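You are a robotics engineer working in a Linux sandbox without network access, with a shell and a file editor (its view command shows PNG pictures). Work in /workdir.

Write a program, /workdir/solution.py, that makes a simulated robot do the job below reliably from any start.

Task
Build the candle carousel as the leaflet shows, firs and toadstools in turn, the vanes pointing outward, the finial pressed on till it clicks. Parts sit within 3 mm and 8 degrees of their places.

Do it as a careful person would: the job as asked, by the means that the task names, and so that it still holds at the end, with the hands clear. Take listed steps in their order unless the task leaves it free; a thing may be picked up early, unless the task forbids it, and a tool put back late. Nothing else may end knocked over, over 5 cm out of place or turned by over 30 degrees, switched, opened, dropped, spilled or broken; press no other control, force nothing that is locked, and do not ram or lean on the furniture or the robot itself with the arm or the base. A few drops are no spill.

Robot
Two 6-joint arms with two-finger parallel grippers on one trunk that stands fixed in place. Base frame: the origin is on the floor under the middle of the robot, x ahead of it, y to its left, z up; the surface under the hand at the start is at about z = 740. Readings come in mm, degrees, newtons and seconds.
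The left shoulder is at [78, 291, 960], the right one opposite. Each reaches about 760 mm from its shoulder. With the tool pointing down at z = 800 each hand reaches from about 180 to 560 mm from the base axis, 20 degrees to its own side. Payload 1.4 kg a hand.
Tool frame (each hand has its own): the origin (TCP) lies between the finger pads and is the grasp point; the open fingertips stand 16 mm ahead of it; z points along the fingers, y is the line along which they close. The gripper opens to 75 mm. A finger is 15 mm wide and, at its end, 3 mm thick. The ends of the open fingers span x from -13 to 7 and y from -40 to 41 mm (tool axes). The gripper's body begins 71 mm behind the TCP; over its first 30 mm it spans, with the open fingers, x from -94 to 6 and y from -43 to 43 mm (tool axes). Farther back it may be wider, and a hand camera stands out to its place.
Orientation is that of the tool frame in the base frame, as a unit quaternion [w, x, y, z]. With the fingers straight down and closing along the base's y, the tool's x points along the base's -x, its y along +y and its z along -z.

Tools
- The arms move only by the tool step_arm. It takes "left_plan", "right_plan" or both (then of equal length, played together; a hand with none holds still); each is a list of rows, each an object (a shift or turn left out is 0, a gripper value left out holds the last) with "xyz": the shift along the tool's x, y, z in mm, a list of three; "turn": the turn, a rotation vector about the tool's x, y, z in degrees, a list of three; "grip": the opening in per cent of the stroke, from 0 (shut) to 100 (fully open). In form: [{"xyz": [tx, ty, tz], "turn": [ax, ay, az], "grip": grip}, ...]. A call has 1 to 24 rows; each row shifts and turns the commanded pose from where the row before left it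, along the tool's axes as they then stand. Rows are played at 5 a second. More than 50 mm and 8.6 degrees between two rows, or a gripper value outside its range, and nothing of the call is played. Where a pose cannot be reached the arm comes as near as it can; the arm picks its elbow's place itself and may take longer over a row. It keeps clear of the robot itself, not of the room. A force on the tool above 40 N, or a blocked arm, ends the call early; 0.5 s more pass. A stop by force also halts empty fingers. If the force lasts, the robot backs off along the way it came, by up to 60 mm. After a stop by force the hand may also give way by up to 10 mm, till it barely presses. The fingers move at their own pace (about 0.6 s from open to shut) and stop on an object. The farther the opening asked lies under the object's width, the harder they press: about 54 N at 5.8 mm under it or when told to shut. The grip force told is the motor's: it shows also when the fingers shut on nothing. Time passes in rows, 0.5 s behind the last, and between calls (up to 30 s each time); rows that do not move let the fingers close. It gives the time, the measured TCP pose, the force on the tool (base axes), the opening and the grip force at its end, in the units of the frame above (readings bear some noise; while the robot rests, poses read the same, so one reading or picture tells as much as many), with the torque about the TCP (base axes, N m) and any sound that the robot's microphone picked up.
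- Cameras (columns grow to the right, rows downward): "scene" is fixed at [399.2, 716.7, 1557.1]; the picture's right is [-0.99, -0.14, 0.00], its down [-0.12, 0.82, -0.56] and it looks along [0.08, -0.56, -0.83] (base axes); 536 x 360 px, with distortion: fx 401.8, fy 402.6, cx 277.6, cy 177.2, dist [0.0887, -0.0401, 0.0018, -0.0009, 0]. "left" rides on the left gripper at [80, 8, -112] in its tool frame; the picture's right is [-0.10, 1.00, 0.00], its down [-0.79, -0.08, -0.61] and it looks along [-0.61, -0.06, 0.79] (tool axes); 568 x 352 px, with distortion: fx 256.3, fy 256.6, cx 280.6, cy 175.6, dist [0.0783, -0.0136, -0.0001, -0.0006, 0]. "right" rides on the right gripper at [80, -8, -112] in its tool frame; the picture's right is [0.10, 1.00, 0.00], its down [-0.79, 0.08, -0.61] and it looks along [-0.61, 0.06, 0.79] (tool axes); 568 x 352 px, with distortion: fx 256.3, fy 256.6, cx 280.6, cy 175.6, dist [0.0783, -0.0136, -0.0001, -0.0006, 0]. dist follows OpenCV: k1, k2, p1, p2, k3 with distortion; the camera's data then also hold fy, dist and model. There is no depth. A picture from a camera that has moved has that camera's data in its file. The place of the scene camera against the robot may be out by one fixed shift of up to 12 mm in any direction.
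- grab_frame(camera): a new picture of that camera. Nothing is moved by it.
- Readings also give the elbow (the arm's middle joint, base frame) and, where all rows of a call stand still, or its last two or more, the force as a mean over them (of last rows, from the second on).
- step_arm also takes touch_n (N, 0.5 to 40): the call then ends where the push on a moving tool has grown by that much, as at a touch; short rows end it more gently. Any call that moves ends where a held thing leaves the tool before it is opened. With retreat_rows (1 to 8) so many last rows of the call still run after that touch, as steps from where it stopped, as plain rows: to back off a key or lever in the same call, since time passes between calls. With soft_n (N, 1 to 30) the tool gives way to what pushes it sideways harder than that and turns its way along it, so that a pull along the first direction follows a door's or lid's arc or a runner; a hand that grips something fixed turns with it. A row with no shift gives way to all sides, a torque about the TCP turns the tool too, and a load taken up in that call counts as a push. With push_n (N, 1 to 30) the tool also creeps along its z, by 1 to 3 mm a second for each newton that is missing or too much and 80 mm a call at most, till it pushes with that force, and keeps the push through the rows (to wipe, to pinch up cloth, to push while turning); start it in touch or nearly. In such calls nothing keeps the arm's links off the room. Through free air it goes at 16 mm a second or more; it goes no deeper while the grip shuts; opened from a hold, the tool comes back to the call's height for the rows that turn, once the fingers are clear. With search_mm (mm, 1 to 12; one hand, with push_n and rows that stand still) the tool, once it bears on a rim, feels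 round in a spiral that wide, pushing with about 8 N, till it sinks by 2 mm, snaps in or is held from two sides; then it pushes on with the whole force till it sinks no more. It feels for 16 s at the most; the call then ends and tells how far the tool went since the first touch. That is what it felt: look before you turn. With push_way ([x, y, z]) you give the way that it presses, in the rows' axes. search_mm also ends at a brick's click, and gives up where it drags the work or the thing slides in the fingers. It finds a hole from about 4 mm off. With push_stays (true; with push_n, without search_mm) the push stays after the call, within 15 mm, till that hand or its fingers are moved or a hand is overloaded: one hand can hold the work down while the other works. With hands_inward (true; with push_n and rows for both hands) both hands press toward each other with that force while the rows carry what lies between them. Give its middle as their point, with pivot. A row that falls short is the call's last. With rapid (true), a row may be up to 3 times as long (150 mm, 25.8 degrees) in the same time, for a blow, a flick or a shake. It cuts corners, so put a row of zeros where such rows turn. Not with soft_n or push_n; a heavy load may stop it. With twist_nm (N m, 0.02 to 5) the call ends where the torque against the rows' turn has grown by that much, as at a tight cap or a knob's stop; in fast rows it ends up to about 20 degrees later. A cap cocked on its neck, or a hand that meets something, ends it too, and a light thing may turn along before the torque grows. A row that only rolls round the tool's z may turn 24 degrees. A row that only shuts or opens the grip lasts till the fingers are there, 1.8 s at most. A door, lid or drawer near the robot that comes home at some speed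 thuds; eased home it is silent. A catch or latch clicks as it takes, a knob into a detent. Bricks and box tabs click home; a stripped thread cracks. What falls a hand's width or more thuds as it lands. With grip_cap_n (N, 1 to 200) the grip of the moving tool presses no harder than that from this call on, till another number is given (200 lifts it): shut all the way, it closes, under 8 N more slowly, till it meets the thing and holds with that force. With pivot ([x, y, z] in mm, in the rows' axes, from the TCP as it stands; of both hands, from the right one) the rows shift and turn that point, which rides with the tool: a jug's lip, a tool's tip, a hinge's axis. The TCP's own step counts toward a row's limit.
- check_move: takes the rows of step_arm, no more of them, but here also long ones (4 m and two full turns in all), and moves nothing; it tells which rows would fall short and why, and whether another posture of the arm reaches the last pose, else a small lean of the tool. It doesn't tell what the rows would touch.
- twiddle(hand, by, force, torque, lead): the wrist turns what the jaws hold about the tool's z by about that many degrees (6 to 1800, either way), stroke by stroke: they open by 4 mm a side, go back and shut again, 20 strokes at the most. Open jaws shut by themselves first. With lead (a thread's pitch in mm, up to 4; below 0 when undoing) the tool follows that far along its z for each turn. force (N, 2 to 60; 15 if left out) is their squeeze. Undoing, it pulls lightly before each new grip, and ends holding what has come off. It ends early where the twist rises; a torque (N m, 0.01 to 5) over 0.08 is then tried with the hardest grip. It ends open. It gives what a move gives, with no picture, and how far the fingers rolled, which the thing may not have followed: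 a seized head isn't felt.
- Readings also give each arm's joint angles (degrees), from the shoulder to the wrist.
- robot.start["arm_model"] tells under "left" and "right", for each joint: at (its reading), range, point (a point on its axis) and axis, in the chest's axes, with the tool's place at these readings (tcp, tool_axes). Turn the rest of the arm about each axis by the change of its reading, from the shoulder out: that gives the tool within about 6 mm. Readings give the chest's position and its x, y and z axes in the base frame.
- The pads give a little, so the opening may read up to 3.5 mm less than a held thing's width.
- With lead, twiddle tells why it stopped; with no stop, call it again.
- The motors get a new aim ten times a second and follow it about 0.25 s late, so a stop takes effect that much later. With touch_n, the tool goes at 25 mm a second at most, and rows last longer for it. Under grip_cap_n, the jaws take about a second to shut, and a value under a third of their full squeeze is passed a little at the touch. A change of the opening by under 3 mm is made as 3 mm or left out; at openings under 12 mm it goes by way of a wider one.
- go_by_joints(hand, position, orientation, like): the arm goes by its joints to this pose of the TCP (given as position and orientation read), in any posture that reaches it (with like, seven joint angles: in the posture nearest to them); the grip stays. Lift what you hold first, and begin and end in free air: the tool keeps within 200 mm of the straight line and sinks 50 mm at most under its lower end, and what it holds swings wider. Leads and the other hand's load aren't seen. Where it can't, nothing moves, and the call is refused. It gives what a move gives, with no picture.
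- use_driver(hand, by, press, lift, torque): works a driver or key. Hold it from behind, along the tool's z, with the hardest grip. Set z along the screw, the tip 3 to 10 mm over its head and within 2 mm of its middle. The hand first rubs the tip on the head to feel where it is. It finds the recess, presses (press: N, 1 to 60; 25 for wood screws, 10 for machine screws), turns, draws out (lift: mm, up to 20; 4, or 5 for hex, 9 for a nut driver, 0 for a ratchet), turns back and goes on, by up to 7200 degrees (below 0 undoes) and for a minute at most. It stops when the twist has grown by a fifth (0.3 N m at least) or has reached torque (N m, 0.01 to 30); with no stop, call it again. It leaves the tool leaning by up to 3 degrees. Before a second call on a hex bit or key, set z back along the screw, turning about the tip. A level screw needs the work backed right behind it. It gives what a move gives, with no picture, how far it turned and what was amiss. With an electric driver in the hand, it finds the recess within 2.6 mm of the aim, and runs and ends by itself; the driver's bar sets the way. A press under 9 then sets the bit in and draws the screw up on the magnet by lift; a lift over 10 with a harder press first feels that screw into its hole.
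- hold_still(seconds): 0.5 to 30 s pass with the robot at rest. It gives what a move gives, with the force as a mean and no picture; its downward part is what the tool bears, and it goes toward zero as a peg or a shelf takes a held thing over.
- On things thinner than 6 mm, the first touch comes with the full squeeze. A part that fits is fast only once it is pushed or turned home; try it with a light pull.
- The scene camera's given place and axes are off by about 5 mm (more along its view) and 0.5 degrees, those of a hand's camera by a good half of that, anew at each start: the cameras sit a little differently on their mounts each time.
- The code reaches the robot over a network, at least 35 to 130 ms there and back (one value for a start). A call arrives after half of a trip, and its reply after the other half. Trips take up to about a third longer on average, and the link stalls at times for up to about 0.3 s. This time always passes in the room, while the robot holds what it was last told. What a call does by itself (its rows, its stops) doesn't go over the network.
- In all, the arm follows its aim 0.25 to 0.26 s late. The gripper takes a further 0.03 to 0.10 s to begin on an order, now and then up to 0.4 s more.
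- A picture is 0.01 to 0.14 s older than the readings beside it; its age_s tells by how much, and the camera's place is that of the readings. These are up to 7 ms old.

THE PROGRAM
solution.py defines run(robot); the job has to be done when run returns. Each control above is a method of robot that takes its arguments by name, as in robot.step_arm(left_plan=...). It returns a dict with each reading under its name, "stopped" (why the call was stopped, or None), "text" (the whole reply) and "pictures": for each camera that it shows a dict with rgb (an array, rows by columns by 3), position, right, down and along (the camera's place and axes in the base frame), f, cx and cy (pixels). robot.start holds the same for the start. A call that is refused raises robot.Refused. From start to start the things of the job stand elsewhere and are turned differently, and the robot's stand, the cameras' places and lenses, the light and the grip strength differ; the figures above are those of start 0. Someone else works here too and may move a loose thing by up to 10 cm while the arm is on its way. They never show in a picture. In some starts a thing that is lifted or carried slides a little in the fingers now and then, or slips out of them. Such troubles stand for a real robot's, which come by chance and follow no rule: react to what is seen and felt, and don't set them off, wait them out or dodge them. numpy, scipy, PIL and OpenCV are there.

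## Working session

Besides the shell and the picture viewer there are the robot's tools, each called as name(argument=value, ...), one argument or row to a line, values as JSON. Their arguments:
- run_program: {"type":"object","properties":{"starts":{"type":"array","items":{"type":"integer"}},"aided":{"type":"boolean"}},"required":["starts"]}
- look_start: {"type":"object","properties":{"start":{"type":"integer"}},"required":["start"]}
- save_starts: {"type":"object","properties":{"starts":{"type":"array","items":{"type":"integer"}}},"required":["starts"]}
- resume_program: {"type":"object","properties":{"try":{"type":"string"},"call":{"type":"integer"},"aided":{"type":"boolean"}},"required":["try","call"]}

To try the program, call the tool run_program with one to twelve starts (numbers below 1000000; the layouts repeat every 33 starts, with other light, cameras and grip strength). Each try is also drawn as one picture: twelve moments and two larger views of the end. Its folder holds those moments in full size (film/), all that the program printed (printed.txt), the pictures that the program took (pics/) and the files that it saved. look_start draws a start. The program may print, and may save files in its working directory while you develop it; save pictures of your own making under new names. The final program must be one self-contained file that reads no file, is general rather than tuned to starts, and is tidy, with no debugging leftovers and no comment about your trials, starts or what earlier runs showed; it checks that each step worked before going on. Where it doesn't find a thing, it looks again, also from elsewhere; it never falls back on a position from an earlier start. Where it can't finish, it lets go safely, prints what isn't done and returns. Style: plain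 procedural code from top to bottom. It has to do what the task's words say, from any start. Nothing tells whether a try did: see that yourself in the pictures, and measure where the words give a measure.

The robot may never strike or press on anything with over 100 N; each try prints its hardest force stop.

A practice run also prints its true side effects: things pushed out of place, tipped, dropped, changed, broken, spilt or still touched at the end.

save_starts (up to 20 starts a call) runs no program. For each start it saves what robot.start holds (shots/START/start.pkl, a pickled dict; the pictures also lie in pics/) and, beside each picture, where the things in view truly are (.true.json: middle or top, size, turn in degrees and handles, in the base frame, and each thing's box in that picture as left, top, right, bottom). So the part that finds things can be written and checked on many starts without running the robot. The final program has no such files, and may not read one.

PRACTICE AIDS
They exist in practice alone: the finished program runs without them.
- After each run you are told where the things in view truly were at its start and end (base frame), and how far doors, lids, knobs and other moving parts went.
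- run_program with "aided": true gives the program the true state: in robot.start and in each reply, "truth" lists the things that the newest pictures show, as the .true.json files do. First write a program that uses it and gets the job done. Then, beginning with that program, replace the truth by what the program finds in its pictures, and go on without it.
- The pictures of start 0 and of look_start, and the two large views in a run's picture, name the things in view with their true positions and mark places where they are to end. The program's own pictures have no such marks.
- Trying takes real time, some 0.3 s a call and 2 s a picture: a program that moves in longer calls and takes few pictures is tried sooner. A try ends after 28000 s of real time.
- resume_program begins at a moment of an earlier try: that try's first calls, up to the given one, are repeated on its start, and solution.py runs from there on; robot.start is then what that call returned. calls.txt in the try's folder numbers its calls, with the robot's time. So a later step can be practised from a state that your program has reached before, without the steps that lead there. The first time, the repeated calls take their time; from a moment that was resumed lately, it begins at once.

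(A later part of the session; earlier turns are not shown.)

```bash
cd /workdir && cat src/f_look.py src/i_track.py
```

```text
# ---------------------------------------------------------------- looking

def ramp(value, low, high):
    return np.clip((value - low) / (high - low), 0, 1)


def colour_maps(view):
    """How much each pixel looks like each material, from 0 to 255. The mat's colour serves as the neutral grey."""
    r, g, b = cv2.split(np.log(view.image + 4) - np.float32(np.median(view.hand.greys, 0)))
    red = ramp(r - 2 * g + b, 0.08, 0.3) * ramp(r - g, 0.15, 0.35)
    green, gold = ramp(2 * g - r - b, 0.12, 0.35) * (1 - ramp(r - g, 0.05, 0.22)), ramp(g - b, 0.4, 0.75)
    warm, plain, anything = ramp(r - b, 0.08, 0.25), (1 - red) * (1 - green), np.ones_like(r)
    pale = plain * (1 - ramp(r - b, 0.22, 0.38))
    maps = (warm * plain * (1 - ramp(g - b, 0.5, 0.9)), plain * (1 - warm), red, green,
            plain * (1 - ramp(g - b, 0.1, 0.3)), gold, anything, anything, pale, pale * ramp(g - np.median(g[g > 3.5]), 0, 0.2))
    return np.uint8(255 * np.array(maps))


def mat_colours(job, view):
    """A list with the logarithm of the mat's colour in a view; it is empty where too little of the mat shows."""
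    points = block(np.arange(-200, 110, 14), np.arange(-390, 391, 14), 0)
    seen = apply(inv(world(view.camera)), points)
    uv = project(view, seen)
    good = in_picture(view, uv) & (seen[:, 2] > 50)
    good[good] = in_sight(eye(view), points[good], [*view.blockers, job.kit])
    if good.sum() < 100:
        return []
    logs = np.log(sample(view.image, uv[good][None])[0] + 4)
    return [np.median(logs - logs.mean(1, keepdims=True), 0)]


def take_picture(job, hand):
    picture = job.robot.grab_frame(camera=hand.name)['pictures'][hand.name]
    tool, second = hand.tool, other(job, hand)
    return Bag(hand=hand, tool=tool, camera=node(hand.mount, tool), rgb=picture['rgb'], likeness=None, ridges=None,
               image=cv2.GaussianBlur(picture['rgb'].astype(np.float32), (0, 0), 0.6),
               size=np.array(picture['rgb'].shape[1::-1]), focal=np.array([picture['f'], picture.get('fy', picture['f'])]),
               centre=np.array([picture['cx'], picture['cy']]), distortion=np.array(picture.get('dist', np.zeros(5))),
               blockers=[*gripper_nodes(hand, tool, 1.2, BODY), *gripper_nodes(second, second.tool, 3.5), job.stand])


def fit_mount(hand, views):
    """Finds where the camera sits on the gripper from the outlines of the fingers."""
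    tool = node(np.eye(4))
    camera = node(hand.mount, tool)
    pairs = []
    for view in views:
        fingers = [node(finger.T, tool, finger.shape) for finger in view.blockers[:2]]
        pairs += [(Bag(**{**vars(view), 'camera': camera, 'blockers': fingers, 'likeness': None}), f) for f in fingers]
    fit(pairs, [loose(camera, spread(3, 0.15))], [], (8, 5, 3, 2, 1.5))
    hand.mount = camera.T


def mat_pattern(cell):
    """The kit as seen from above: 1 for wood, -1 for the mat and 0 where either may be."""
    x, y = np.meshgrid(np.arange(-330, 331, cell), np.arange(-330, 331, cell))
    pattern = np.where((x > MAT_X[0]) & (x < MAT_X[1]) & (abs(y) < 260), -1, 0)
    wood = cKDTree(KIT.skin[KIT.skin[:, 2] > 3, :2]).query(np.dstack([x, y]), distance_upper_bound=cell)[0] < cell
    return np.where(wood, 2, pattern).astype(np.float32)


def mask_of(view, bodies, width=7):
    mask = np.zeros(view.rgb.shape[:2], np.uint8)
    for body in bodies:
        to_camera = inv(world(view.camera)) @ world(body)
        for solid in body.shape.solids:
            points = apply(to_camera, solid)
            if (points[:, 2] > 5).all():
                cv2.fillConvexPoly(mask, cv2.convexHull(project(view, points).round().astype(np.int32)), 1)
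    return cv2.dilate(mask, np.ones((width, width), np.uint8)) > 0


def search_kit(hand, view, cell=6):
    """Finds the kit anywhere in a view, and sets the arm's origin and the view's tool pose by it."""
    red, _, blue = np.moveaxis(view.image, 2, 0)
    warmth = (red - blue) / (red + blue + 20)
    usable = ~mask_of(view, view.blockers[:3]) & (red + blue > 50)
    level = cv2.threshold(np.uint8(np.clip(warmth[usable], -0.2, 0.25) * 500 + 110), 0, 1, cv2.THRESH_OTSU)[0]
    woody = np.clip((warmth * 500 + 110 - level) / 25, -1, 1).astype(np.float32) * usable
    pattern = mat_pattern(cell)
    half = len(pattern) // 2
    xs, ys = np.arange(-100, 1150, cell), np.arange(-700, 800, cell)
    ground = np.dstack([*np.meshgrid(xs, ys), np.full((len(ys), len(xs)), 760)])
    best = (-np.inf,)
    for tilt in np.transpose(grid((-4, 0, 4), (-4, 0, 4))):
        tool = nudged(hand.foot @ links(hand.q)[-1], np.r_[0, 0, 0, tilt, 0])
        points = apply(inv(tool @ hand.mount), ground)
        uv = project(view, points)
        plan = sample(woody, uv) * (in_picture(view, uv) & (points[..., 2] > 50))
        for yaw in range(-39, 40, 3):
            turned = cv2.warpAffine(pattern, cv2.getRotationMatrix2D((half, half), -yaw, 1), pattern.shape)
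            _, score, _, (i, j) = cv2.minMaxLoc(cv2.matchTemplate(plan.astype(np.float32), turned, cv2.TM_CCORR))
            best = max(best, (score, tool, at(xs[i + half], ys[j + half], 749) @ spin(yaw)), key=lambda b: b[0])
    hand.origin, view.tool.T = inv(best[2]) @ hand.foot, inv(best[2]) @ best[1]


def place_stand(job):
    """Places the robot's stand by where the hands truly are when they read a pose in front of it."""
    known = [hand for hand in job.hands if hand.sightings]
    read = np.array([at(300, 250 * hand.side, 880) @ pointing(0, 10) for hand in known])
    true = np.array([tool_pose(hand, solve_joints(inv(hand.foot) @ pose)) for hand, pose in zip(known, read)])
    ahead = np.cross(true[0, :3, 3] - true[1, :3, 3], UP) if len(known) == 2 else known[0].origin[:3, 0]
    heading = spin(np.degrees(np.arctan2(ahead[1], ahead[0])))
    job.stand.T = frame(true[:, :3, 3].mean(0)) @ heading @ frame(-read[:, :3, 3].mean(0))


def scene(job):
    return [job.kit, *job.parts]


def look(job, hand):
    """Takes a picture and finds from the kit in it where the camera truly was."""
    view = take_picture(job, hand)
    if hand.sightings:
        slopes = error_slopes(hand, hand.q[None])[1][0]
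        doubt = slopes @ hand.doubt @ slopes.T + 2 * UNEXPLAINED
    else:
        fit_mount(hand, [view])
        view.camera.T = hand.mount
        search_kit(hand, view)
        doubt = spread(20, 3)
    view.likeness = colour_maps(view)
    prior, fits = view.tool.T, []
    for widening in (1, 6):
        view.tool.T = prior
        unknown = loose(view.tool, widening * doubt)
        widths = [w for w in (18, 12, 8, 5, 3) if w < 7.5 * np.sqrt(widening * np.trace(doubt[3:, 3:]))] + [2, 1.2]
        marks = [part for part in job.parts if part.steady or widening > 1 and all(part is not h.held for h in job.hands)]
        lines, weight = fit([(view, body) for body in (job.kit, *marks)], [unknown], scene(job), widths)
        match, count = agreement(lines)
        fits.append(Bag(match=match * (count > 80), count=count, T=view.tool.T, weight=weight, news=weight - unknown.weight))
        if match > 0.58 and count > 300:
            break
    best = max(fits, key=lambda fit: (fit.match - 0.3) * np.sqrt(fit.count))
    view.found = best.match > 0.45
    view.tool.T, view.doubt = (best.T, np.linalg.inv(best.weight)) if view.found else (prior, 3 * doubt)
    DEBUG('look', hand.name, [(round(f.match, 2), f.count) for f in fits], offset(prior, view.tool.T), quiet=view.found)  #DEV
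    if view.found:
        learn_errors(hand, best.T, best.news)
        place_stand(job)
    if view.found and len(hand.greys) < 12:
        hand.greys += mat_colours(job, view)
    return view


def pointing(heading, pitch, roll=0):
    """The tool's orientation: straight down, pitched forward, and headed so far to the left."""
    return spin(heading) @ spin(180 - np.asarray(pitch, float), Y) @ spin(roll)


def view_poses(hand, target, near, far, count=14000):
    """Many poses in reach from which the camera sees a target clear of its own fingers, and what it then sees."""
    heading, pitch, roll, distance, ahead, across = RANDOM.uniform(
        (-180, -10, -12, near, -0.75, -0.75), (180, 72, 12, far, -0.28, 0.75), (count, 6)).T
    tools = pointing(heading, pitch, roll)
    ways = np.einsum('nij,nj->ni', tools[:, :3, :3], unit(np.c_[ahead, across, np.ones(count)]))
    tools[:, :3, 3] = target - distance[:, None] * ways - apply(tools, hand.mount[:3, 3])
    q = joints_for(hand, tools)
    good = (joint_room(q) > 2) & ((ahead > -0.42) | (abs(across) > 0.3 + hand.gap / 170))
    good[good] = own_room(q[good]) > 15
    base = apply(inv(tools[good] @ hand.mount), ring(90, 8, BASE_TOP))
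    return Bag(q=q[good], ways=ways[good], distance=distance[good], across=abs(across[good]), tools=tools[good],
               base_hidden=(abs(base[..., :2]) > base[..., 2:] * (1.05, 0.65)).any(-1).mean(-1))


def go_and_look(job, hand, poses, cost, points, ignore=(), partner=(0,)):
    """Looks from the cheapest of the poses that is free, can be reached and has the points in sight, or gives None."""
    second = other(job, hand)
    bodies = [job.kit, job.stand, *[part for part in job.parts if part not in ignore],
              *gripper_nodes(second, second.tool, 3)]
    ranks = np.unique(np.geomspace(1, len(cost) + 1, 900).astype(int))[:-1] - 1
    goals = (poses.q[k] for k in np.argsort(cost)[ranks]
             if in_sight(apply(poses.tools[k], hand.mount[:3, 3]), points, bodies).mean() >= 0.7)
    return look(job, hand) if visit(job, hand, goals, partner) else None


def find_kit(job, hand):
    """Looks over the table from up high until the kit is found."""
    for heading, pitch in ((-25, 20), (-10, 30), (-40, 25), (-25, 8)):
        pose = at(320, 190 * hand.side, 1000) @ pointing(heading * hand.side, pitch)
        follow(job, hand, [solve_joints(inv(hand.foot) @ pose)])
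        view = look(job, hand)
        if view.found:
            return [view]
    raise Setback(f'the {hand.name} camera does not find the kit')


def look_at(job, hand, target, swing, near):
    """A slanting view of a place, from so many degrees round from the hand's shoulder, or None."""
    poses = view_poses(hand, target, near, near + 90)
    wanted = apply(spin(swing * hand.side), unit((target - hand.origin[:3, 3]) * (1, 1, 0))) * 0.6 - 0.8 * UP
    cost = angle(poses.ways, wanted) + 0.15 * poses.distance + 30 * poses.across + 99 * (poses.tools[:, 2, 3] < 200)
    there = [part for part in job.parts if norm((world(part)[:3, 3] - target)[:2]) < 90]
    return go_and_look(job, hand, poses, cost, target + ring(30, 6, 35), there)


def look_round(job, place):
    """Views of a place, and of the table under it, from several sides."""
    hand = min(job.hands, key=lambda hand: norm(hand.origin[:3, 3] - place) + 999 * bool(hand.held))
    rest(job, other(job, hand))
    target = np.r_[place[:2], min(0.6 * place[2], 100)]
    views = [look_at(job, hand, target, swing + RANDOM.uniform(-15, 15), 290) for swing in (-70, -25, 25, 70)]
    return [view for view in views if view is not None and view.found]


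SURVEY = np.array([(-20, 100, -10), (90, 120, 20), (90, 350, -15), (-40, 370, 25), (-150, 240, 45), (-200, 380, 70),
                   (-170, 120, 10), (-170, 350, -30), (0, 420, -50), (-60, 230, -45), (-200, 200, -80), (-225, 20, 20)])


def survey(job, hand, scatter):
    """Views that cover this hand's half of the table from several sides."""
    views = [look_at(job, hand, np.array([x, y * hand.side, 0]), swing, 325)
             for x, y, swing in SURVEY + scatter * RANDOM.normal(size=SURVEY.shape)]
    rest(job, hand)
    return [view for view in views if view is not None and view.found]


def new_job(robot):
    job = Bag(robot=robot, kit=node(np.eye(4), shape=KIT), parts=[], last_seen=None, surveys=0, clicked=False, unsure=False,
              stand=node(at(-480, -70, -749), shape=STAND, doubt=6),
              leaflet=leaflet_on(block(170, (-380, 380), TABLE_Z), X),
              hands=[new_hand(robot.start, 'left', 1), new_hand(robot.start, 'right', -1)])
    record(job, robot.start)
    return job


# ---------------------------------------------------------------- following the parts with the cameras
# Each kind has seats on the kit or on a carrier. The depth is how far a part goes down from its first touch.

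def seats_on(carrier, poses, depth):
    return Bag(carrier=carrier, poses=poses, depth=depth)


FIGURE_SEATS = seats_on('turntable', frame(ring(33, 4, 26.3)), 7.5)
SEATS = dict(turntable=seats_on(None, [at(0, 0, 7.8)], 21.8), fir=FIGURE_SEATS, toadstool=FIGURE_SEATS,
             pillar=seats_on(None, [T @ at(0, 0, 4.7) for T in PILLAR_HOLES], 13),
             candle=seats_on(None, frame(CUPS + BASE_TOP * UP), 12),
             beam=seats_on(None, [at(0, 0, 112.4) @ spin(90)], 45.4),
             hub=seats_on(None, [at(0, 0, 137.8)], 20),
             vane=seats_on('hub', spin(np.arange(0, 360, 60)) @ at(28, 0, 10.6), 11.4),
             finial=seats_on('hub', [at(0, 0, 39.8)], 8.2))
GUIDES = dict(fir=['turntable'], toadstool=['turntable'], beam=['turntable', 'pillar'], hub=['turntable'],
              vane=['hub'], finial=['hub'])
WHEELS = dict(turntable=90, hub=60)
SEEN = 0.42
EMPTY, SQUEEZE = 0.45, 1.2


def seated(job, *kinds):
    return [part for part in job.parts if part.kind in kinds and part.seat is not None]


def lying(job, *kinds):
    return [part for part in job.parts if part.kind in kinds and part.seat is None and part.parent is None]


def free_seats(job, kind):
    """The empty seats for a kind. Firs and toadstools take theirs in turn."""
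    row = SEATS[kind]
    taken = {part.seat.number: part.kind for part in seated(job, *SEATS) if SEATS[part.kind] is row}
    carrier = seated(job, row.carrier)[0] if row.carrier else None
    return [node(T, carrier, depth=row.depth, number=k) for k, T in enumerate(row.poses) if k not in taken
            and (row is not FIGURE_SEATS or all((j - k) % 2 == (name != kind) for j, name in taken.items()))]


def next_seats(job, kind):
    """The seats to fill next. The far candles go first, since the near ones would stand in their way."""
    seats = free_seats(job, kind)
    return [seat for seat in seats if kind == 'candle' and seat.T[0, 3] > 0] or seats


def swaying(part):
    """Lets a fit move a seated part as far as it has play on its seat."""
    if part.kind in WHEELS:
        return loose(part, spread(1, (2, 2, 8)))
    unknown = loose(part, spread(0.5, (2, 2, 4)), SEATS[part.kind].depth * UP * (part.kind != 'beam'))
    unknown.prior = part.seat.T
    return unknown


def with_riders(job, parts):
    return [*parts, *[rider for part in parts for rider in riders(job, part)]]


def fit_together(job, views, parts, unknowns=(), widths=(4, 2, 1.2)):
    """Fits the cameras, the seated parts and the parts that the unknowns free to the views. Returns the contours."""
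    bodies = [*parts, *[unknown.node for unknown in unknowns]]
    lines = fit([(view, body) for view in views for body in bodies],
                [*[loose(view.tool, view.doubt) for view in views], *map(swaying, parts), *unknowns], scene(job), widths)[0]
    for view in views:
        if view.tool is view.hand.tool:
            view.hand.fix = inv(modelled_pose(view.hand, view.hand.q, view.hand.errors)) @ view.tool.T
    return lines


def spin_match(job, views, wheel, degrees):
    """How well a wheel's holes, and the parts on it, match the views when it is turned about so far. Also its pose."""
    bodies = [body for body in with_riders(job, [wheel]) if body.kind != 'finial']
    poses, wheel.T = [body.T for body in bodies], wheel.T @ spin(degrees)
    free = [loose(wheel, spread(0.5, (1, 1, 3))), *map(swaying, bodies[1:])] if bodies[1:] else []
    lines = fit([(view, body) for view in views for body in bodies], free, scene(job), (3, 2) if free else (2,))[0]
    matches = [np.concatenate([[]] + [line.match[(line.left == DARK) | (body is not wheel)]
                                      for line in lines if line.body is body]) for body in bodies]
    result = np.mean([(match.sum() + 3) / (len(match) + 10) for match in matches]), wheel.T
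    for body, pose in zip(bodies, poses):
        body.T = pose
    return result


def find_spin(job, views, wheel):
    """Turns the turntable or the hub until its holes, and the parts on it, lie on those in the views."""
    carried = [rider for rider in riders(job, wheel) if rider.kind != 'finial']
    turns = np.arange(-WHEELS[wheel.kind] / 2, WHEELS[wheel.kind] / 2, 3)
    results = [spin_match(job, views, wheel, 0)]
    if carried and results[0][0] > 0.5:
        turns = []
    elif carried:
        for view in views:
            view.covered = mask_of(view, view.blockers + [hand.held for hand in job.hands if hand.held])
        turns = np.arange(-180, 180, 1.5)
        scores = sum(rate(views, part.shape, wheel.T @ spin(turns) @ part.T, 60) for part in carried)
        peaks = scores == np.max([np.roll(scores, k) for k in range(-8, 9)], 0)
        turns = turns[peaks][np.argsort(-scores[peaks])[:4]]
    results += [spin_match(job, views, wheel, degrees) for degrees in turns]
    turns = np.r_[0, turns]
    best = np.argmax([match for match, _ in results] - 0.05 * ramp(abs(turns), 0, 20))
    DEBUG('spin', wheel.kind, turns[best], str(np.sort([r[0] for r in results])[-4:].round(2)), round(results[0][0], 2), quiet=not best and results[0][0] > .5)  #DEV
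    if results[best][0] > 0.33:
        wheel.T = results[best][1]


def follow_wheels(job, views, parts):
    for wheel in parts:
        if wheel.kind in WHEELS:
            find_spin(job, views, wheel)


def find_seated(job, views):
    """Finds the parts that were given up for lost but sit on a seat."""
    for kind, row in SEATS.items():
        for seat in free_seats(job, kind) if row.carrier is None or seated(job, row.carrier) else []:
            part = new_part(kind, world(seat))
            near = views_of(job, views, apply(part.T, MARKS[kind].point), 6) if missing(job, kind) else []
            if len(near) > 1 and refine(job, part, near, spread(1, 2), (3, 1.5)) > SURE:
                part.T, part.parent, part.seat = inv(world(seat) @ inv(seat.T)) @ part.T, seat.parent, seat
                if is_home(part):
                    job.parts.append(part)
                    follow_wheels(job, near[:3], [part])


def in_hand(part, shift, degrees):
    return loose(part, spread(shift, degrees), apply(inv(part.T), (0, 0, 0)))


def straightened(part):
    """The poses that a held part would have if the fingers had turned it straight."""
    spots = part.T @ np.array([pinch[0] for pinch in PINCHES[part.kind]])
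    spots = spots[angle(spots[:, :3, 1], Y) < 55]
    turns = at(0, 0, 8) @ tilt(spots[:, :3, 1], Y) @ at(0, 0, -8)
    return frame(-Y * (turns @ spots)[:, :3, 3]) @ turns @ part.T


def find_held(job, hand, views):
    """Looks for a held part round where it should be, as it may have slid. Returns how well it then matches."""
    part, poses = hand.held, [hand.held.T]
    for view in views:
        view.covered = mask_of(view, view.blockers)
    for guesses, spreads in (([part.T], (7, 1, 7, 6, 14, 6)), (straightened(part), (5, 0.5, 5, 2, 14, 2))):
        if len(guesses) and (part.kind == 'vane' or len(poses) == 1):
            steps = RANDOM.normal(size=(5000, 6)) * spreads * np.repeat([1, part.kind != 'finial'], 3)
            trials = world(hand.tool) @ frame(steps[:, :3]) @ turn(steps[:, 3:]) @ RANDOM.choice(guesses, len(steps))
            poses += [inv(world(hand.tool)) @ pose for pose in narrowed(views, part.kind, trials, 4, False)]
    results = []
    for part.T in poses:
        lines = fit([(view, part) for view in views], [in_hand(part, 3, 5)], scene(job), (4, 2, 1.2))[0]
        results.append((agreement(lines)[0], part.T))
    match, part.T = results[np.argmax([match - 0.06 * bool(k) for k, (match, _) in enumerate(results)])]
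    DEBUG('find_held', [round(r[0], 2) for r in results], offset(poses[0], part.T, apply(inv(poses[0]), (0, 0, 0))))  #DEV
    return match


def check_hold(job, hand, views, guides=(), doubt=(1.5, 3)):
    """Fits the held part, and the seated ones that it goes on, to the views. Gives it up if it isn't there."""
    part, before = hand.held, hand.held.T
    lines = fit_together(job, views, with_riders(job, guides), [in_hand(part, *doubt)])
    match, count = agreement(lines, part)
    DEBUG('hold', part.kind, [round(agreement([l for l in lines if l.view is v], part)[0], 2) for v in views], count, hand.gap, offset(before, part.T, apply(inv(before), (0, 0, 0))), quiet=doubt[0] < 1 and match > .6)  #DEV
    worst = min([line.match.mean() for line in lines if line.body is part and len(line.match) > 20], default=1)
    if hand.gap > EMPTY and (worst < 0.45 or abs(hand.gap + SQUEEZE - hand.width) > 2):
        part.T = before
        match, hand.width = find_held(job, hand, views), hand.gap + SQUEEZE
    if hand.gap < EMPTY:
        PICTURE('lost', views, apply(world(hand.tool), (0, 0, 0)), [part])  #DEV
        forget(job, part)
        raise Setback(f'the {part.kind} is not in the {hand.name} hand')
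    return match if count > 20 else 1


def both_views(job):
    return [look(job, hand) for hand in job.hands]


def watch(job, hand, target, descent, anew):
    """Brings a hand's camera to where it sees a target across the other camera's line of sight, and looks.

    It looks along the holder's line of closing if it can, leaves the holder room to come down and, when it looks
    anew, does so from another side.
    """
    holder = other(job, hand)
    poses, tool = view_poses(hand, target, 190, 340), tool_pose(holder)
    theirs, ours = (unit(target - apply(tool_pose(h), h.mount[:3, 3])) for h in (holder, hand))
    cost = (60 * abs(poses.ways @ theirs) - 15 * abs(poses.ways @ tool[:3, 1]) + 0.2 * poses.distance + 20 * poses.across
            + 0.5 * abs(angle(poses.ways, -UP) - 60) + 25 * poses.base_hidden + strain(hand, poses.q)
            + 60 * anew * ramp(-angle(poses.ways, ours), -45, -15))
    points = target + np.r_[ring(5, 4, -5), ring(5, 4, 15)]
    return go_and_look(job, hand, poses, cost, points, [holder.held], (0, descent / 2, descent)) or look(job, hand)


def notice_moves(job, view):
    """Forgets the loose parts that aren't where a view should plainly show them."""
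    for part in lying(job, *SHAPES):
        if norm(apply(part.T, part.shape.middle) - eye(view)) < 380:
            trial = new_part(part.kind, part.T)
            others = [body for body in scene(job) if body is not part]
            match, count = agreement(fit([(view, trial)], [loose(trial, spread(1.5, 2))], [*others, trial], (3, 1.5))[0])
            if count > 30 and match < 0.45:  #DEV
                DEBUG('weak', part.kind, round(match, 2), count)  #DEV
            if count > 30 and match < 0.25:
                PICTURE('moved', [view], apply(part.T, part.shape.middle), [part])  #DEV
                forget(job, part)


def see_hole(view, finial):
    """Turns the finial's pose to its hole, if a view shows that: a dark spot in an evenly lit flat."""
    centre, ways = apply(world(finial), BALL * UP), unit(RANDOM.normal(size=(12000, 3)))
    ways = ways[angle(ways, eye(view) - centre) < 55]
    poses = frame(centre) @ tilt(-world(finial)[:3, 2], ways) @ frame(R=world(finial)[:3, :3]) @ at(0, 0, -BALL)
    red = sample(view.image, pixels(view, apply(poses, np.r_[ring(1.3, 6), ring(4.8, 12)])))[..., 0] + 8
    flat = np.sort(red[:, 6:])
    scores = in_sight(eye(view), poses[:, :3, 3], view.blockers[:3]) * flat[:, 1] ** 2 / flat[:, -2] / red[:, :6].max(1)
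    DEBUG('hole', scores.max().round(2), angle(ways[scores.argmax()], -world(finial)[:3, 2]).round(), angle(ways[scores.argmax()], eye(view) - centre).round())  #DEV
    if scores.max() > 1.45:
        set_world(finial, poses[scores.argmax()])
        finial.hole_seen = True


def find_hole(job, hand):
    """Shows the finial to the other camera from several sides until its hole is seen."""
    finial, viewer = hand.held, other(job, hand)
    sides = [-finial.T[:3, 2], *unit([(0, 0, 1), (1, 0, 0.3), (-1, 0, 0.3), (0, 1, 0.8), (0, -1, 0.8)])]
    toward = unit((-0.2, viewer.side, 0.5))
    for k, side in enumerate(sides):
        views = [look(job, hand)]
        see_hole(views[0], finial)
        if not finial.hole_seen and not (k and angle(side, sides[0]) < 30):
            q = joints_for(hand, hand.meetings)
            rest(job, viewer)
            visit(job, hand, q[np.argsort(angle(hand.meetings[:, :3, :3] @ side, toward) + 2 * strain(hand, q))[:200]])
            centre, way = apply(world(finial), BALL * UP), world(hand.tool)[:3, :3] @ side
            poses = view_poses(viewer, centre, 170, 240)
            cost = angle(poses.ways, -way) + 0.2 * poses.distance + 20 * poses.across
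            view = go_and_look(job, viewer, poses, cost, centre + ring(4, 4) + 12 * way, [finial])
            if view is not None:
                views = [look(job, hand), view]
                meet_views(job, hand, views)
                see_hole(view, finial)
                PICTURE('hole', views, centre, [finial], 20)  #DEV
        if finial.hole_seen:
            fit_together(job, views, [], [loose(finial, spread(0.5, 5), BALL * UP)], (2, 1.2))
            return


def meet_views(job, hand, views):
    """Fits a held part to views in the free air, where each arm's place is less well known to the other."""
    for view in views:
        view.doubt = view.doubt + spread(2.5, 0.3) * (view.hand is not hand)
    fit_together(job, views, [], [in_hand(hand.held, 1, 2)], (12, 8, 5))
    check_hold(job, hand, views)
```

```bash
cd /workdir && cat src/h_plan.py; cat harness.py
```

```text
# ---------------------------------------------------------------- ways to hold the parts
# A set of grasps has the tool's poses on the part (T), the part's width between the fingers, and a cost for each.

OPENING, RELEASE, BACK_OFF = 14.0, 9.0, 45.0
ROUND = spin(np.arange(0, 360, 10))
SYMMETRY = dict({kind: ROUND for kind in SHAPES}, beam=np.array([np.eye(4), spin(180), FLIPPED_BEAM, FLIPPED_BEAM @ spin(180)]),
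                vane=spin([0]))


def suits(kind, grasp, width):
    """Whether the open gripper gets to a grasp from outside the part, and closes without meeting another bit of it."""
    points = apply(inv(grasp), SHAPES[kind].skin[::2])
    folded = np.c_[points[:, 0], abs(points[:, 1]) - width / 2, points[:, 2]]
    inside = (abs(points[:, 0]) < 15) & (folded[:, 1] < OPENING / 2) & (points[:, 2] < 18 - BACK_OFF)
    return (not inside.any() and gap_to(FINGERS[1], folded) > -1.1 and gap_to(PALM, points) > 6
            and all(gap_to(FINGERS[1], folded + (0, -OPENING / 2, back)) > 2 for back in (10, 20, 35)))


def grasp_set(rows):
    return Bag(**dict(zip(('T', 'width', 'cost'), map(np.array, zip(*rows)))))


def blindness(kind, grasp):
    """A cost for a grasp in which the hand's camera looks along an upright part, and so cannot see how it leans."""
    sight = angle(grasp[:3, :3] @ (80, 0, -112), UP)
    return 8 * (1 - ramp(sight, 15, 45)) * (kind in ('fir', 'toadstool', 'pillar', 'candle'))


def grasps_at(kind, spots):
    """The grasps that close along the y axis of the spots, from all round that axis and at several depths."""
    return grasp_set([(T, width, cost + 0.5 * abs(depth - depths[0]) + blindness(kind, T))
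                      for spot, width, cost, depths in spots
                      for pitch, depth in zip(*grid(range(-180, 180, 10), depths))
                      for T in [spot @ pointing(0, pitch) @ at(0, 0, -depth)] if suits(kind, T, width)])


def both_ways(spot, *rest):
    return [(spot, *rest), (spot @ spin(180), *rest)]


SPOTS = dict(
    turntable=[(at(0, 0, 68), 13.8, 0, (2,)), (at(0, 0, 125), 5.7, 6, (2,))],
    fir=[(at(0, 0, 19), 24.4, 0, (6, 10)), (at(0, 0, 30.5), 20.4, 8, (7,)), (at(0, 0, 10.5), 11.6, 4, (8, 11))],
    toadstool=[(at(0, 0, 29), 24.8, 0, (2, 8)), (at(0, 0, 16), 14, 0, (6, 10))],
    pillar=[(at(0, 0, 62), 15.1, 0, (2, 8)), (at(0, 0, 102), 15.9, 5, (3, 8))],
    candle=[(at(0, 0, 45), 13.8, 0, (2, 8)), (at(0, 0, 52), 13.8, 2, (6, 10)), (at(0, 0, 12), 13.8, 8, (2, 8))],
    beam=[(at(x, 0, 4.5), 18, abs(x) / 12, (10.5, 8)) for x in (-45, -25, 25, 45)]
    + [(at(x, 0, 4.5) @ spin(90, X), 9, 6, (5,)) for x in (-40, 40)],
    hub=[(at(0, 0, 34), 11.8, 0, (9, 11)), (at(-26, 0, 18) @ spin(90, X), 12, 8, (5,)),
         (at(-26, 0, 18) @ spin(-90, X), 12, 8, (5,))],
    vane=both_ways(at(0, 0, 22.5), 11.6, 2, (10,)) + both_ways(BLADE @ at(62, 0), 36, 8, (8, 11))
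    + both_ways(BLADE @ at(30, 0) @ spin(90, X), 2, 5, (8, 12)) + both_ways(BLADE @ at(58, 0) @ spin(90, X), 2, 7, (8, 13, 18))
    + [(at(0, 0, 6) @ spin(a), 5.9, 12, (10,)) for a in (0, 90, 180, 270)],
    finial=[(at(0, 0, BALL), 24, 0, (6, 9))])
PINCHES = {kind: [(*spot[:3], spot[3][0]) for spot in spots] for kind, spots in SPOTS.items()}
PINCHES['vane'] += (both_ways(at(0, 0, 14.5) @ spin(90, X), 25, 6, 7) + both_ways(at(0, 0, 20), 11.6, 2, 8)
                    + both_ways(BLADE @ at(26, 0), 23, 6, 8) + both_ways(BLADE @ at(44, 0), 30, 6, 8)
                    + both_ways(BLADE @ at(44, 0) @ spin(90, X), 2, 5, 12))
GRASPS = {kind: grasps_at(kind, spots) for kind, spots in SPOTS.items()}
AXLES = dict(turntable=GRASPS['turntable'], hub=grasps_at('hub', [(at(0, 0, 35), 11.2, 0, (9,)), (at(0, 0, 44), 5.2, 3, (10,))]))


def hold_of(hand):
    return grasp_set([(inv(hand.held.T), hand.width, 0)])


# ---------------------------------------------------------------- choosing how to take, to pass and to set a part

SWAP_COST, TURN_COST, TOO_DEAR = 22, 18, 58
PUSHES = dict({kind: (3, 6, 9) for kind in SHAPES}, finial=(6, 12, 16, 20, 24, 28, 32, 20, 32))


def strain(hand, q):
    """A cost for joints that are near their limits, near the robot's body or where something went wrong before."""
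    cost = 0.4 * np.maximum(0, 14 - joint_room(q)) + 0.02 * abs(q[..., 4]) + 0.02 * abs(q[..., 5])
    cost += 1.5 * np.maximum(0, 4 - joint_room(q))
    cost += 0.5 * np.maximum(0, -28 - q[..., 1]) + 0.8 * np.maximum(0, -48 - q[..., 2])
    return cost + sum(15 * np.exp(-(norm(q - bad) / 20) ** 2) for bad in hand.shunned)


def tightness(spare):
    return np.where(spare > 0, 12 / (1 + np.maximum(spare, 0)) - 1, np.inf)


def pose_costs(hand, tools, gaps, around, lift, slack=0, load=None, push=0):
    """Costs of tool poses that the open hand enters along its fingers, pushes down at and leaves upward.

    There is a row of poses for each gap. The cost is infinite where a pose won't do or its row has better ones.
    """
    costs, spare = np.full(tools.shape[:2], np.inf), np.full(tools.shape[:2], 10.0)
    q = np.zeros(tools.shape[:2] + (4, 6))
    near = joint_room(joints_for(hand, tools)) > -2 * slack
    T = tools[near]
    q[near] = joints_for(hand, np.stack([T, T @ at(0, 0, -15), at(0, 0, lift) @ T, T @ at(0, 0, -BACK_OFF)], 1))
    near[near] = joint_room(q[near]).min(1) > -2 * slack
    near[near] = joint_room(q[near, 0] + strain_for(q[near, 0], push)) > -2 * slack - 2
    costs[near] = strain(hand, q[near]).max(1) + np.where(own_room(q[near]).min(1) > 0, 0, np.inf)
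    for stations, stride, keep in (((0,), 12, 60), ((0, 2, 3), 5, 12), ((0,), 1, 4), ((1, 2, 3), 2, 2)):
        total = costs + tightness(spare)
        np.put_along_axis(costs, np.argsort(total, 1)[:, keep:], np.inf, 1)
        rows, columns = np.nonzero(np.isfinite(costs + total))
        for station, first in zip(*grid(stations, range(0, len(rows), 150))):
            some = rows[first:first + 150], columns[first:first + 150]
            points = body_points(hand, q[(*some, station)], gaps[some[0]], load, stride)
            spare[some] = np.minimum(spare[some], room(around, *points) + slack)
    return costs + tightness(spare)


def best_poses(hand, poses, grasps, opening, around, lift, slack=0, push=0):
    """For each grasp the cost and the index of the best one of a part's poses."""
    costs = pose_costs(hand, poses @ grasps.T[:, None], grasps.width + opening, around, lift, slack, push=push)
    return costs.min(1), costs.argmin(1)


def seat_poses(kind, seats):
    return np.concatenate([world(seat) @ SYMMETRY[kind] for seat in seats])


def takes_from(kind, T, width):
    """How the other hand may take a part that is held so: costs, and poses on the part, for each grasp and spin."""
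    grasps = GRASPS[kind]
    takes = SYMMETRY[kind][::1 + len(SYMMETRY[kind]) * len(grasps.T) // 3000] @ grasps.T[:, None]
    fingers = [FINGERS[side].skin + (0, side * gap / 2, -back) for side in (-1, 1) for gap, back in
               ((width, 0), (width + RELEASE, 0), (width + RELEASE, 20))]
    giver = cKDTree(np.concatenate([*fingers, thinned(PALM.skin, 1.3)]), balanced_tree=False)
    spare = np.where(angle((inv(T) @ takes)[..., :3, 2], UP) > 50, 10.0, 0)
    for opening, back, stride in ((OPENING, 0, 12), (0, 0, 3), (OPENING, 0, 3), (OPENING, 20, 6)):
        some = np.nonzero(spare > 0)
        points, needs = gripper_points(grasps.width[some[0]] + opening, stride)
        points = apply(inv(T) @ takes[some] @ at(0, 0, -back), points)
        spare[some] = np.minimum(spare[some], (giver.query(points, distance_upper_bound=40)[0] - 2 * needs + 1.5).min(1, initial=10))
    return tightness(spare) + grasps.cost[:, None], takes


def has_leeway(hand, tools):
    """Whether the arm has some degrees to spare at tool poses, and where it backs off from them."""
    able = joint_room(joints_for(hand, tools)) > 5
    able[able] = joint_room(joints_for(hand, tools[able] @ at(0, 0, -BACK_OFF))) > 5
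    return able


def meeting_tools(job, hand):
    """Many poses of a tool in the free air between the two arms, all well within its reach."""
    places = apply(job.stand.T, RANDOM.uniform((300, -110, 930), (470, 110, 1100), (80000, 3)))
    tools = frame(places, Rotation.random(len(places), random_state=RANDOM).as_matrix())
    return tools[has_leeway(hand, tools)]


def meeting(job, kind, giver, T, width, take, take_width, arounds):
    """The cost and the giver's tool pose of the best place to pass a part from one grasp to another."""
    taker = other(job, giver)
    tools = np.array([giver.meetings, giver.meetings @ inv(T) @ take])
    tools = tools[:, has_leeway(taker, tools[1])]
    if tools.shape[1] < 4:
        return np.inf, None
    q = [joints_for(hand, poses) for hand, poses in zip((giver, taker), tools)]
    best = np.argsort(strain(giver, q[0]) + strain(taker, q[1]))[:16]
    load = apply(inv(T), SHAPES[kind].corners)
    costs = sum(pose_costs(hand, poses[best, None], np.full(len(best), gap + OPENING), arounds[hand], 0, -2, load)[:, 0]
                for hand, poses, gap, load in zip((giver, taker), tools, (width, take_width), (load, None)))
    a, b = (body_points(hand, joints[best], 0, None, 12) for hand, joints in zip((giver, taker), q))
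    apart = norm(a[0][:, :, None] - b[0][:, None]) - a[1][:, None] - b[1]
    costs[np.minimum(apart[:, -10:].min((1, 2)), apart[:, :, -10:].min((1, 2))) < 10] = np.inf
    return costs.min() / 2, tools[0, best[costs.argmin()]]


def best_swap(job, kind, giver, T, width, endings, arounds, limit, twice):
    """The best change of hands after which a part can be set, at once or with a second change, or None."""
    taker, widths = other(job, giver), GRASPS[kind].width
    costs, takes = takes_from(kind, T, width)
    best, tries = Bag(cost=limit), 0
    totals = SWAP_COST + costs + (SWAP_COST + endings[giver].min() if twice else endings[taker][:, None])
    order = np.argsort((totals + twice * RANDOM.uniform(0, 10, costs.shape)).ravel())
    for k, j in zip(*np.unravel_index(order, costs.shape)):
        if not totals[k, j] < best.cost - 1 or tries > (5 if twice else 12):
            break
        cost, tool = meeting(job, kind, giver, T, width, takes[k, j], widths[k], arounds)
        tries += 0.04 if tool is None else 0.4 if cost == np.inf else 1
        cost += SWAP_COST + costs[k, j] + (0 if twice else endings[taker][k])
        if twice and cost < best.cost:
            back = best_swap(job, kind, taker, takes[k, j], widths[k], endings, arounds, best.cost - cost, False)
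            cost += back.cost if back else np.inf
        if cost < best.cost:
            best = Bag(cost=cost, tool=tool, T=takes[k, j], width=widths[k])
    return best if best.cost < limit else None


def endings_for(job, kind, seats, arounds):
    """For each hand and grasp, what it costs to set a part on the best of the seats."""
    return {hand: GRASPS[kind].cost + best_poses(hand, seat_poses(kind, seats), GRASPS[kind], RELEASE, arounds[hand],
                                                 seats[0].depth + 14, 0, max(PUSHES[kind]))[0] for hand in job.hands}


def exact_picks(hand, part, around, slack):
    grasps, spins = GRASPS[part.kind], SYMMETRY[part.kind]
    costs, best = best_poses(hand, world(part) @ spins, grasps, OPENING, around, 35, slack)
    return [Bag(part=part, hand=hand, T=spins[best[k]] @ grasps.T[k], width=grasps.width[k], number=k,
                effort=costs[k] + grasps.cost[k] / 2) for k in np.nonzero(np.isfinite(costs))[0]]


def skewed_picks(hand, part, around, slack, count=80000):
    """Picks that close somewhat askew on a part. The fingers hold it so, or turn it straight as they shut."""
    rows = RANDOM.integers(len(PINCHES[part.kind]), size=count)
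    places, widths, costs, depths = (np.array(column)[rows] for column in zip(*PINCHES[part.kind]))
    skews, shallow = RANDOM.normal(size=(count, 3)) * (17, 0, 17), RANDOM.uniform(-3, 4, count)
    T = (RANDOM.choice(SYMMETRY[part.kind], count) @ places @ turn(skews) @ pointing(0, RANDOM.uniform(-180, 180, count))
         @ frame(np.outer(np.minimum(depths + shallow, np.maximum(depths, 11.5)), -UP)))
    some = np.nonzero((norm(skews) < 42) & (T[:, :3, 2] @ world(part)[2, :3] < -0.5))[0]
    some = some[joint_room(joints_for(hand, world(part) @ T[some])) > -slack][:2000]
    x, y, z = np.moveaxis(apply(inv(T[some]), part.shape.skin[::1 + len(part.shape.skin) // 1500]), -1, 0)
    within = (z < 15) & (x < 9.5) & (x > 0.94 * z - 19)
    low, high = np.where(within, y, 99).min(1), np.where(within, y, -99).max(1)
    T, spans, excess = T[some] @ frame(np.outer(low + high, Y / 2)), high - low, high - low - widths[some]
    costs = (costs + 0.35 * norm(skews) + shallow)[some] + np.where((spans > 0) & (excess < 16), 0.3 * abs(excess), np.inf)
    costs += pose_costs(hand, world(part) @ T[:, None], spans + OPENING, around, 35, slack)[:, 0]
    return [Bag(part=part, hand=hand, T=T[k], width=spans[k], number=None, effort=costs[k] + 8)
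            for k in np.argsort(costs)[:40] if costs[k] < np.inf and suits(part.kind, T[k], spans[k])]


def add_onward_costs(job, picks, endings, arounds):
    """Notes what it costs to set the part after each pick: at once or, for the easiest picks, by changing hands."""
    least = min(costs.min() for costs in endings.values())
    for pick in picks:
        pick.onward = np.inf if pick.number is None else endings[pick.hand][pick.number]
    for twice, count in ((False, 12), (True, 6)):
        for pick in sorted(picks, key=lambda pick: pick.effort + RANDOM.uniform(0, 4))[:count]:
            limit = min(3 * TOO_DEAR, *[p.effort + p.onward for p in picks]) - pick.effort
            if limit > (1 + twice) * SWAP_COST + least + 8:
                swap = best_swap(job, pick.part.kind, pick.hand, pick.T, pick.width, endings, arounds, limit, twice)
                pick.onward = swap.cost if swap else pick.onward


def pick_cost(pick):
    return pick.effort + min(pick.onward, 3 * TOO_DEAR)


def plan_pick(job, parts, seats):
    """The part, the hand and the grasp with which one of the seats is filled most easily, or None."""
    arounds = {hand: surroundings(job, hand, partner=()) for hand in job.hands}
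    endings, picks = endings_for(job, parts[0].kind, seats, arounds), []
    for picker, slack in ((exact_picks, 0), (skewed_picks, 0), (exact_picks, 2), (skewed_picks, 2), (skewed_picks, 3)):
        if not picks or not slack and min(map(pick_cost, picks)) > TOO_DEAR:
            more = [pick for part in parts for hand in job.hands
                    for pick in picker(hand, part, surroundings(job, hand, [part], partner=()), slack)]
            add_onward_costs(job, more, endings, arounds)
            picks += more
    return min(picks, key=pick_cost, default=None)


def plan_seating(job, hand, seats, slack=1.0):
    """The cost, the seat and the part's pose on it for the best way to set what a hand holds."""
    kind, around = hand.held.kind, surroundings(job, hand, partner=())
    poses = seat_poses(kind, seats)
    cost, k = best_poses(hand, poses, hold_of(hand), RELEASE, around, seats[0].depth + 14, slack, max(PUSHES[kind]))
    return Bag(cost=cost[0], seat=seats[k[0] * len(seats) // len(poses)], T=poses[k[0]])


def plan_turn(job, hand, seats):
    """The cost and the degrees of the best turn of the seats' wheel after which a held part can be set."""
    wheel, pose, turns = seats[0].parent, seats[0].parent.T, []
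    for degrees in (-135, -90, -60, -30, 30, 60, 90, 135, 180):
        wheel.T = pose @ spin(degrees)
        turns.append(Bag(cost=TURN_COST + abs(degrees) / 6 + plan_seating(job, hand, seats).cost, degrees=degrees))
    wheel.T = pose
    return min(turns, key=lambda turn: turn.cost)


def plan_swap(job, hand, seats, limit):
    kind, hold = hand.held.kind, hold_of(hand)
    arounds = {h: surroundings(job, h, [hand.held], partner=()) for h in job.hands}
    endings = endings_for(job, kind, seats, arounds)
    return (best_swap(job, kind, hand, hold.T[0], hand.width, endings, arounds, limit, False)
            or best_swap(job, kind, hand, hold.T[0], hand.width, endings, arounds, limit, True))
"""Development harness: logs, debug pictures and checkpoints round lib.run."""
import sys,os,time,pickle,collections,traceback,re,resource,glob
os.environ['OMP_NUM_THREADS']=os.environ['OPENBLAS_NUM_THREADS']='1'
from dev import *
cv2.setNumThreads(1)
S=Bag(n=0,pic=0,t0=time.time(),views=collections.deque(maxlen=4),log=None,job=None,stop=None,texts=None)
def odd(r): return [l for l in r['text'].split('\n') if l.strip() and not l.startswith(('stops so far','time_s','left_','right_','chest','left joints','right joints'))]
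class Count:
    def __init__(s,robot): s.robot=robot; s.start=robot.start; s.Refused=robot.Refused
    def __getattr__(s,name):
        def call(**kw):
            S.n+=1; r=getattr(s.robot,name)(**kw)
            if name!='grab_frame':
                print(S.n,name,*[(k,len(v)) for k,v in kw.items() if 'plan' in k],r['time_s'],r['left_finger_gap'],r['right_finger_gap'],r['left_force'],r['right_force'],odd(r),file=S.texts,flush=True)
                if not r['stopped'] and odd(r): debug('text',odd(r))
            return r
        return call
def fmt(a):
    s=np.array2string(a,precision=1,suppress_small=True,separator=' ',max_line_width=300) if isinstance(a,np.ndarray) else str(a)
    return re.sub(r'\[ ','[',re.sub(r' +',' ',re.sub(r'np\.(float|int)\d+|array|np\.','',s)))
def debug(*a,quiet=False):
    print('.' if quiet else '',S.n,*map(fmt,a),file=S.log,flush=True)
    if a[0]=='SETBACK': dump(f'sb{S.n:04d}.pkl',views=[Bag(**{**vars(v),'image':None,'likeness':None,'ridges':None}) for v in S.views])
FIXED=dict(SHAPES,kit=KIT,stand=STAND,body=BODY,palm=PALM,f1=FINGERS[1],f2=FINGERS[-1]); IDS={id(v):k for k,v in FIXED.items()}
class Pick(pickle.Pickler):
    def persistent_id(s,o): return IDS.get(id(o))
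class Unpick(pickle.Unpickler):
    def persistent_load(s,k): return FIXED[k]
def dump(f,**more):
    job=S.job; r=job.robot; job.robot=None; Pick(open(f,'wb')).dump((job,S.n,more)); job.robot=r
def picture(tag,views,target,bodies,r=50):
    if not views: return
    ims=[crop(v,target,r,300,[S.job.kit,*bodies],scene(S.job)) for v in views]+[crop(v,target,r,300) for v in views]
    show(ims,len(ims),1,f'dbg{S.n:04d}_{tag}.png')
class Done(BaseException): pass
def checkpoint(job):
    S.job=job; dump(f'ck{S.n:04d}.pkl')
    debug('--',f'{time.time()-S.t0:.0f}s cpu{time.process_time():.0f} {resource.getrusage(0).ru_maxrss>>10}MB',sum(p.seat is not None for p in job.parts),'seated')
    if S.stop and S.stop(job): raise Done
def restore(f):
    job,n,more=Unpick(open(f,'rb')).load(); job.kit.shape=KIT; job.unsure=getattr(job,'unsure',False)
    for p in job.parts: p.shape=SHAPES[p.kind]
    for v in more.get('views',[]): v.image=cv2.GaussianBlur(v.rgb.astype(np.float32),(0,0),0.6); v.likeness=colour_maps(v)
    return job,n,more
def hooks(log):
    S.log=log; lib.DEBUG,lib.PICTURE,lib.CHECKPOINT,lib.odd,lib.describe=debug,picture,checkpoint,odd,describe
def main(robot,stop=None,resume=None,before=None):
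    hooks(open('log.txt','w')); S.texts=open('texts.txt','w'); S.stop=stop; R=Count(robot); old=lib.look
    def look_(job,hand):
        v=old(job,hand); S.views.append(v); return v
    lib.look=look_
    try:
        if robot.start['time_s']>0:
            job,S.n,_=restore(resume); job.robot=R; S.job=job; record(job,robot.start) if 'left_position' in robot.start else None
            if before: before(job)
            lib.build(job); lib.finish(job)
        elif before:
            job=S.job=new_job(R); before(job); lib.build(job); lib.finish(job)
        else: lib.run(R)
    except Done: debug('stopped early')
    except Exception: debug('CRASH',traceback.format_exc()); dump('crash.pkl',views=[Bag(**{**vars(v),'image':None,'likeness':None,'ridges':None}) for v in S.views])
    debug('END',f'{time.time()-S.t0:.0f}s')
def pic_of(d,n):
    G=[int(l.split()[0]) for l in open(d+'/calls.txt') if 'grab_frame' in l]
    F=sorted([f for f in glob.glob(d+'/pics/*.json') if not os.path.basename(f).startswith('000') and 'true' not in f],key=lambda f:int(os.path.basename(f).split('_')[0]))
    f=[F[G.index(n)-len(G)]]
    p=json.load(open(f[0])); p['rgb']=cv2.imread(f[0][:-4]+'png')[...,::-1].copy(); return f[0].split('_')[-1][:-5],p
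def views_at(run,calls,ck=None):
    """The job of the last checkpoint before the calls, with the hands where the pictures of these calls were taken."""
    d=rundir(run); cks=sorted(glob.glob(d+'/ck*.pkl')); f=f'{d}/{ck}' if ck else [c for c in cks if int(c[-8:-4])<=calls[0]][-1]
    job,_,_=restore(f); S.job=job; gaps={}
    for l in open(d+'/texts.txt'):
        if int(l.split()[0])<calls[0]: gaps=re.findall(r'([\d.]+) ([\d.]+) \[',l)[0]
    pics=[pic_of(d,n) for n in calls]
    for name,p in pics:
        h=job.hands[name=='right']
        cam=frame(p['position'],Rotation.from_matrix(np.transpose([p['right'],p['down'],p['along']])).as_matrix())
        st=pickle.load(open('/workdir/shots/0/start.pkl','rb')); m=new_hand(st,name,h.side).mount
        h.q=h.aim=solve_joints(inv(h.foot)@cam@inv(m))
    for h,g in zip(job.hands,gaps):
        h.gap=float(g); h.tool=node(tool_pose(h))
        if h.held: h.held.parent=h.tool
    V=[]
    for name,p in pics:
        job.robot=Bag(grab_frame=lambda camera:dict(pictures={camera:p})); V.append(look(job,job.hands[name=='right']))
    return job,V
```

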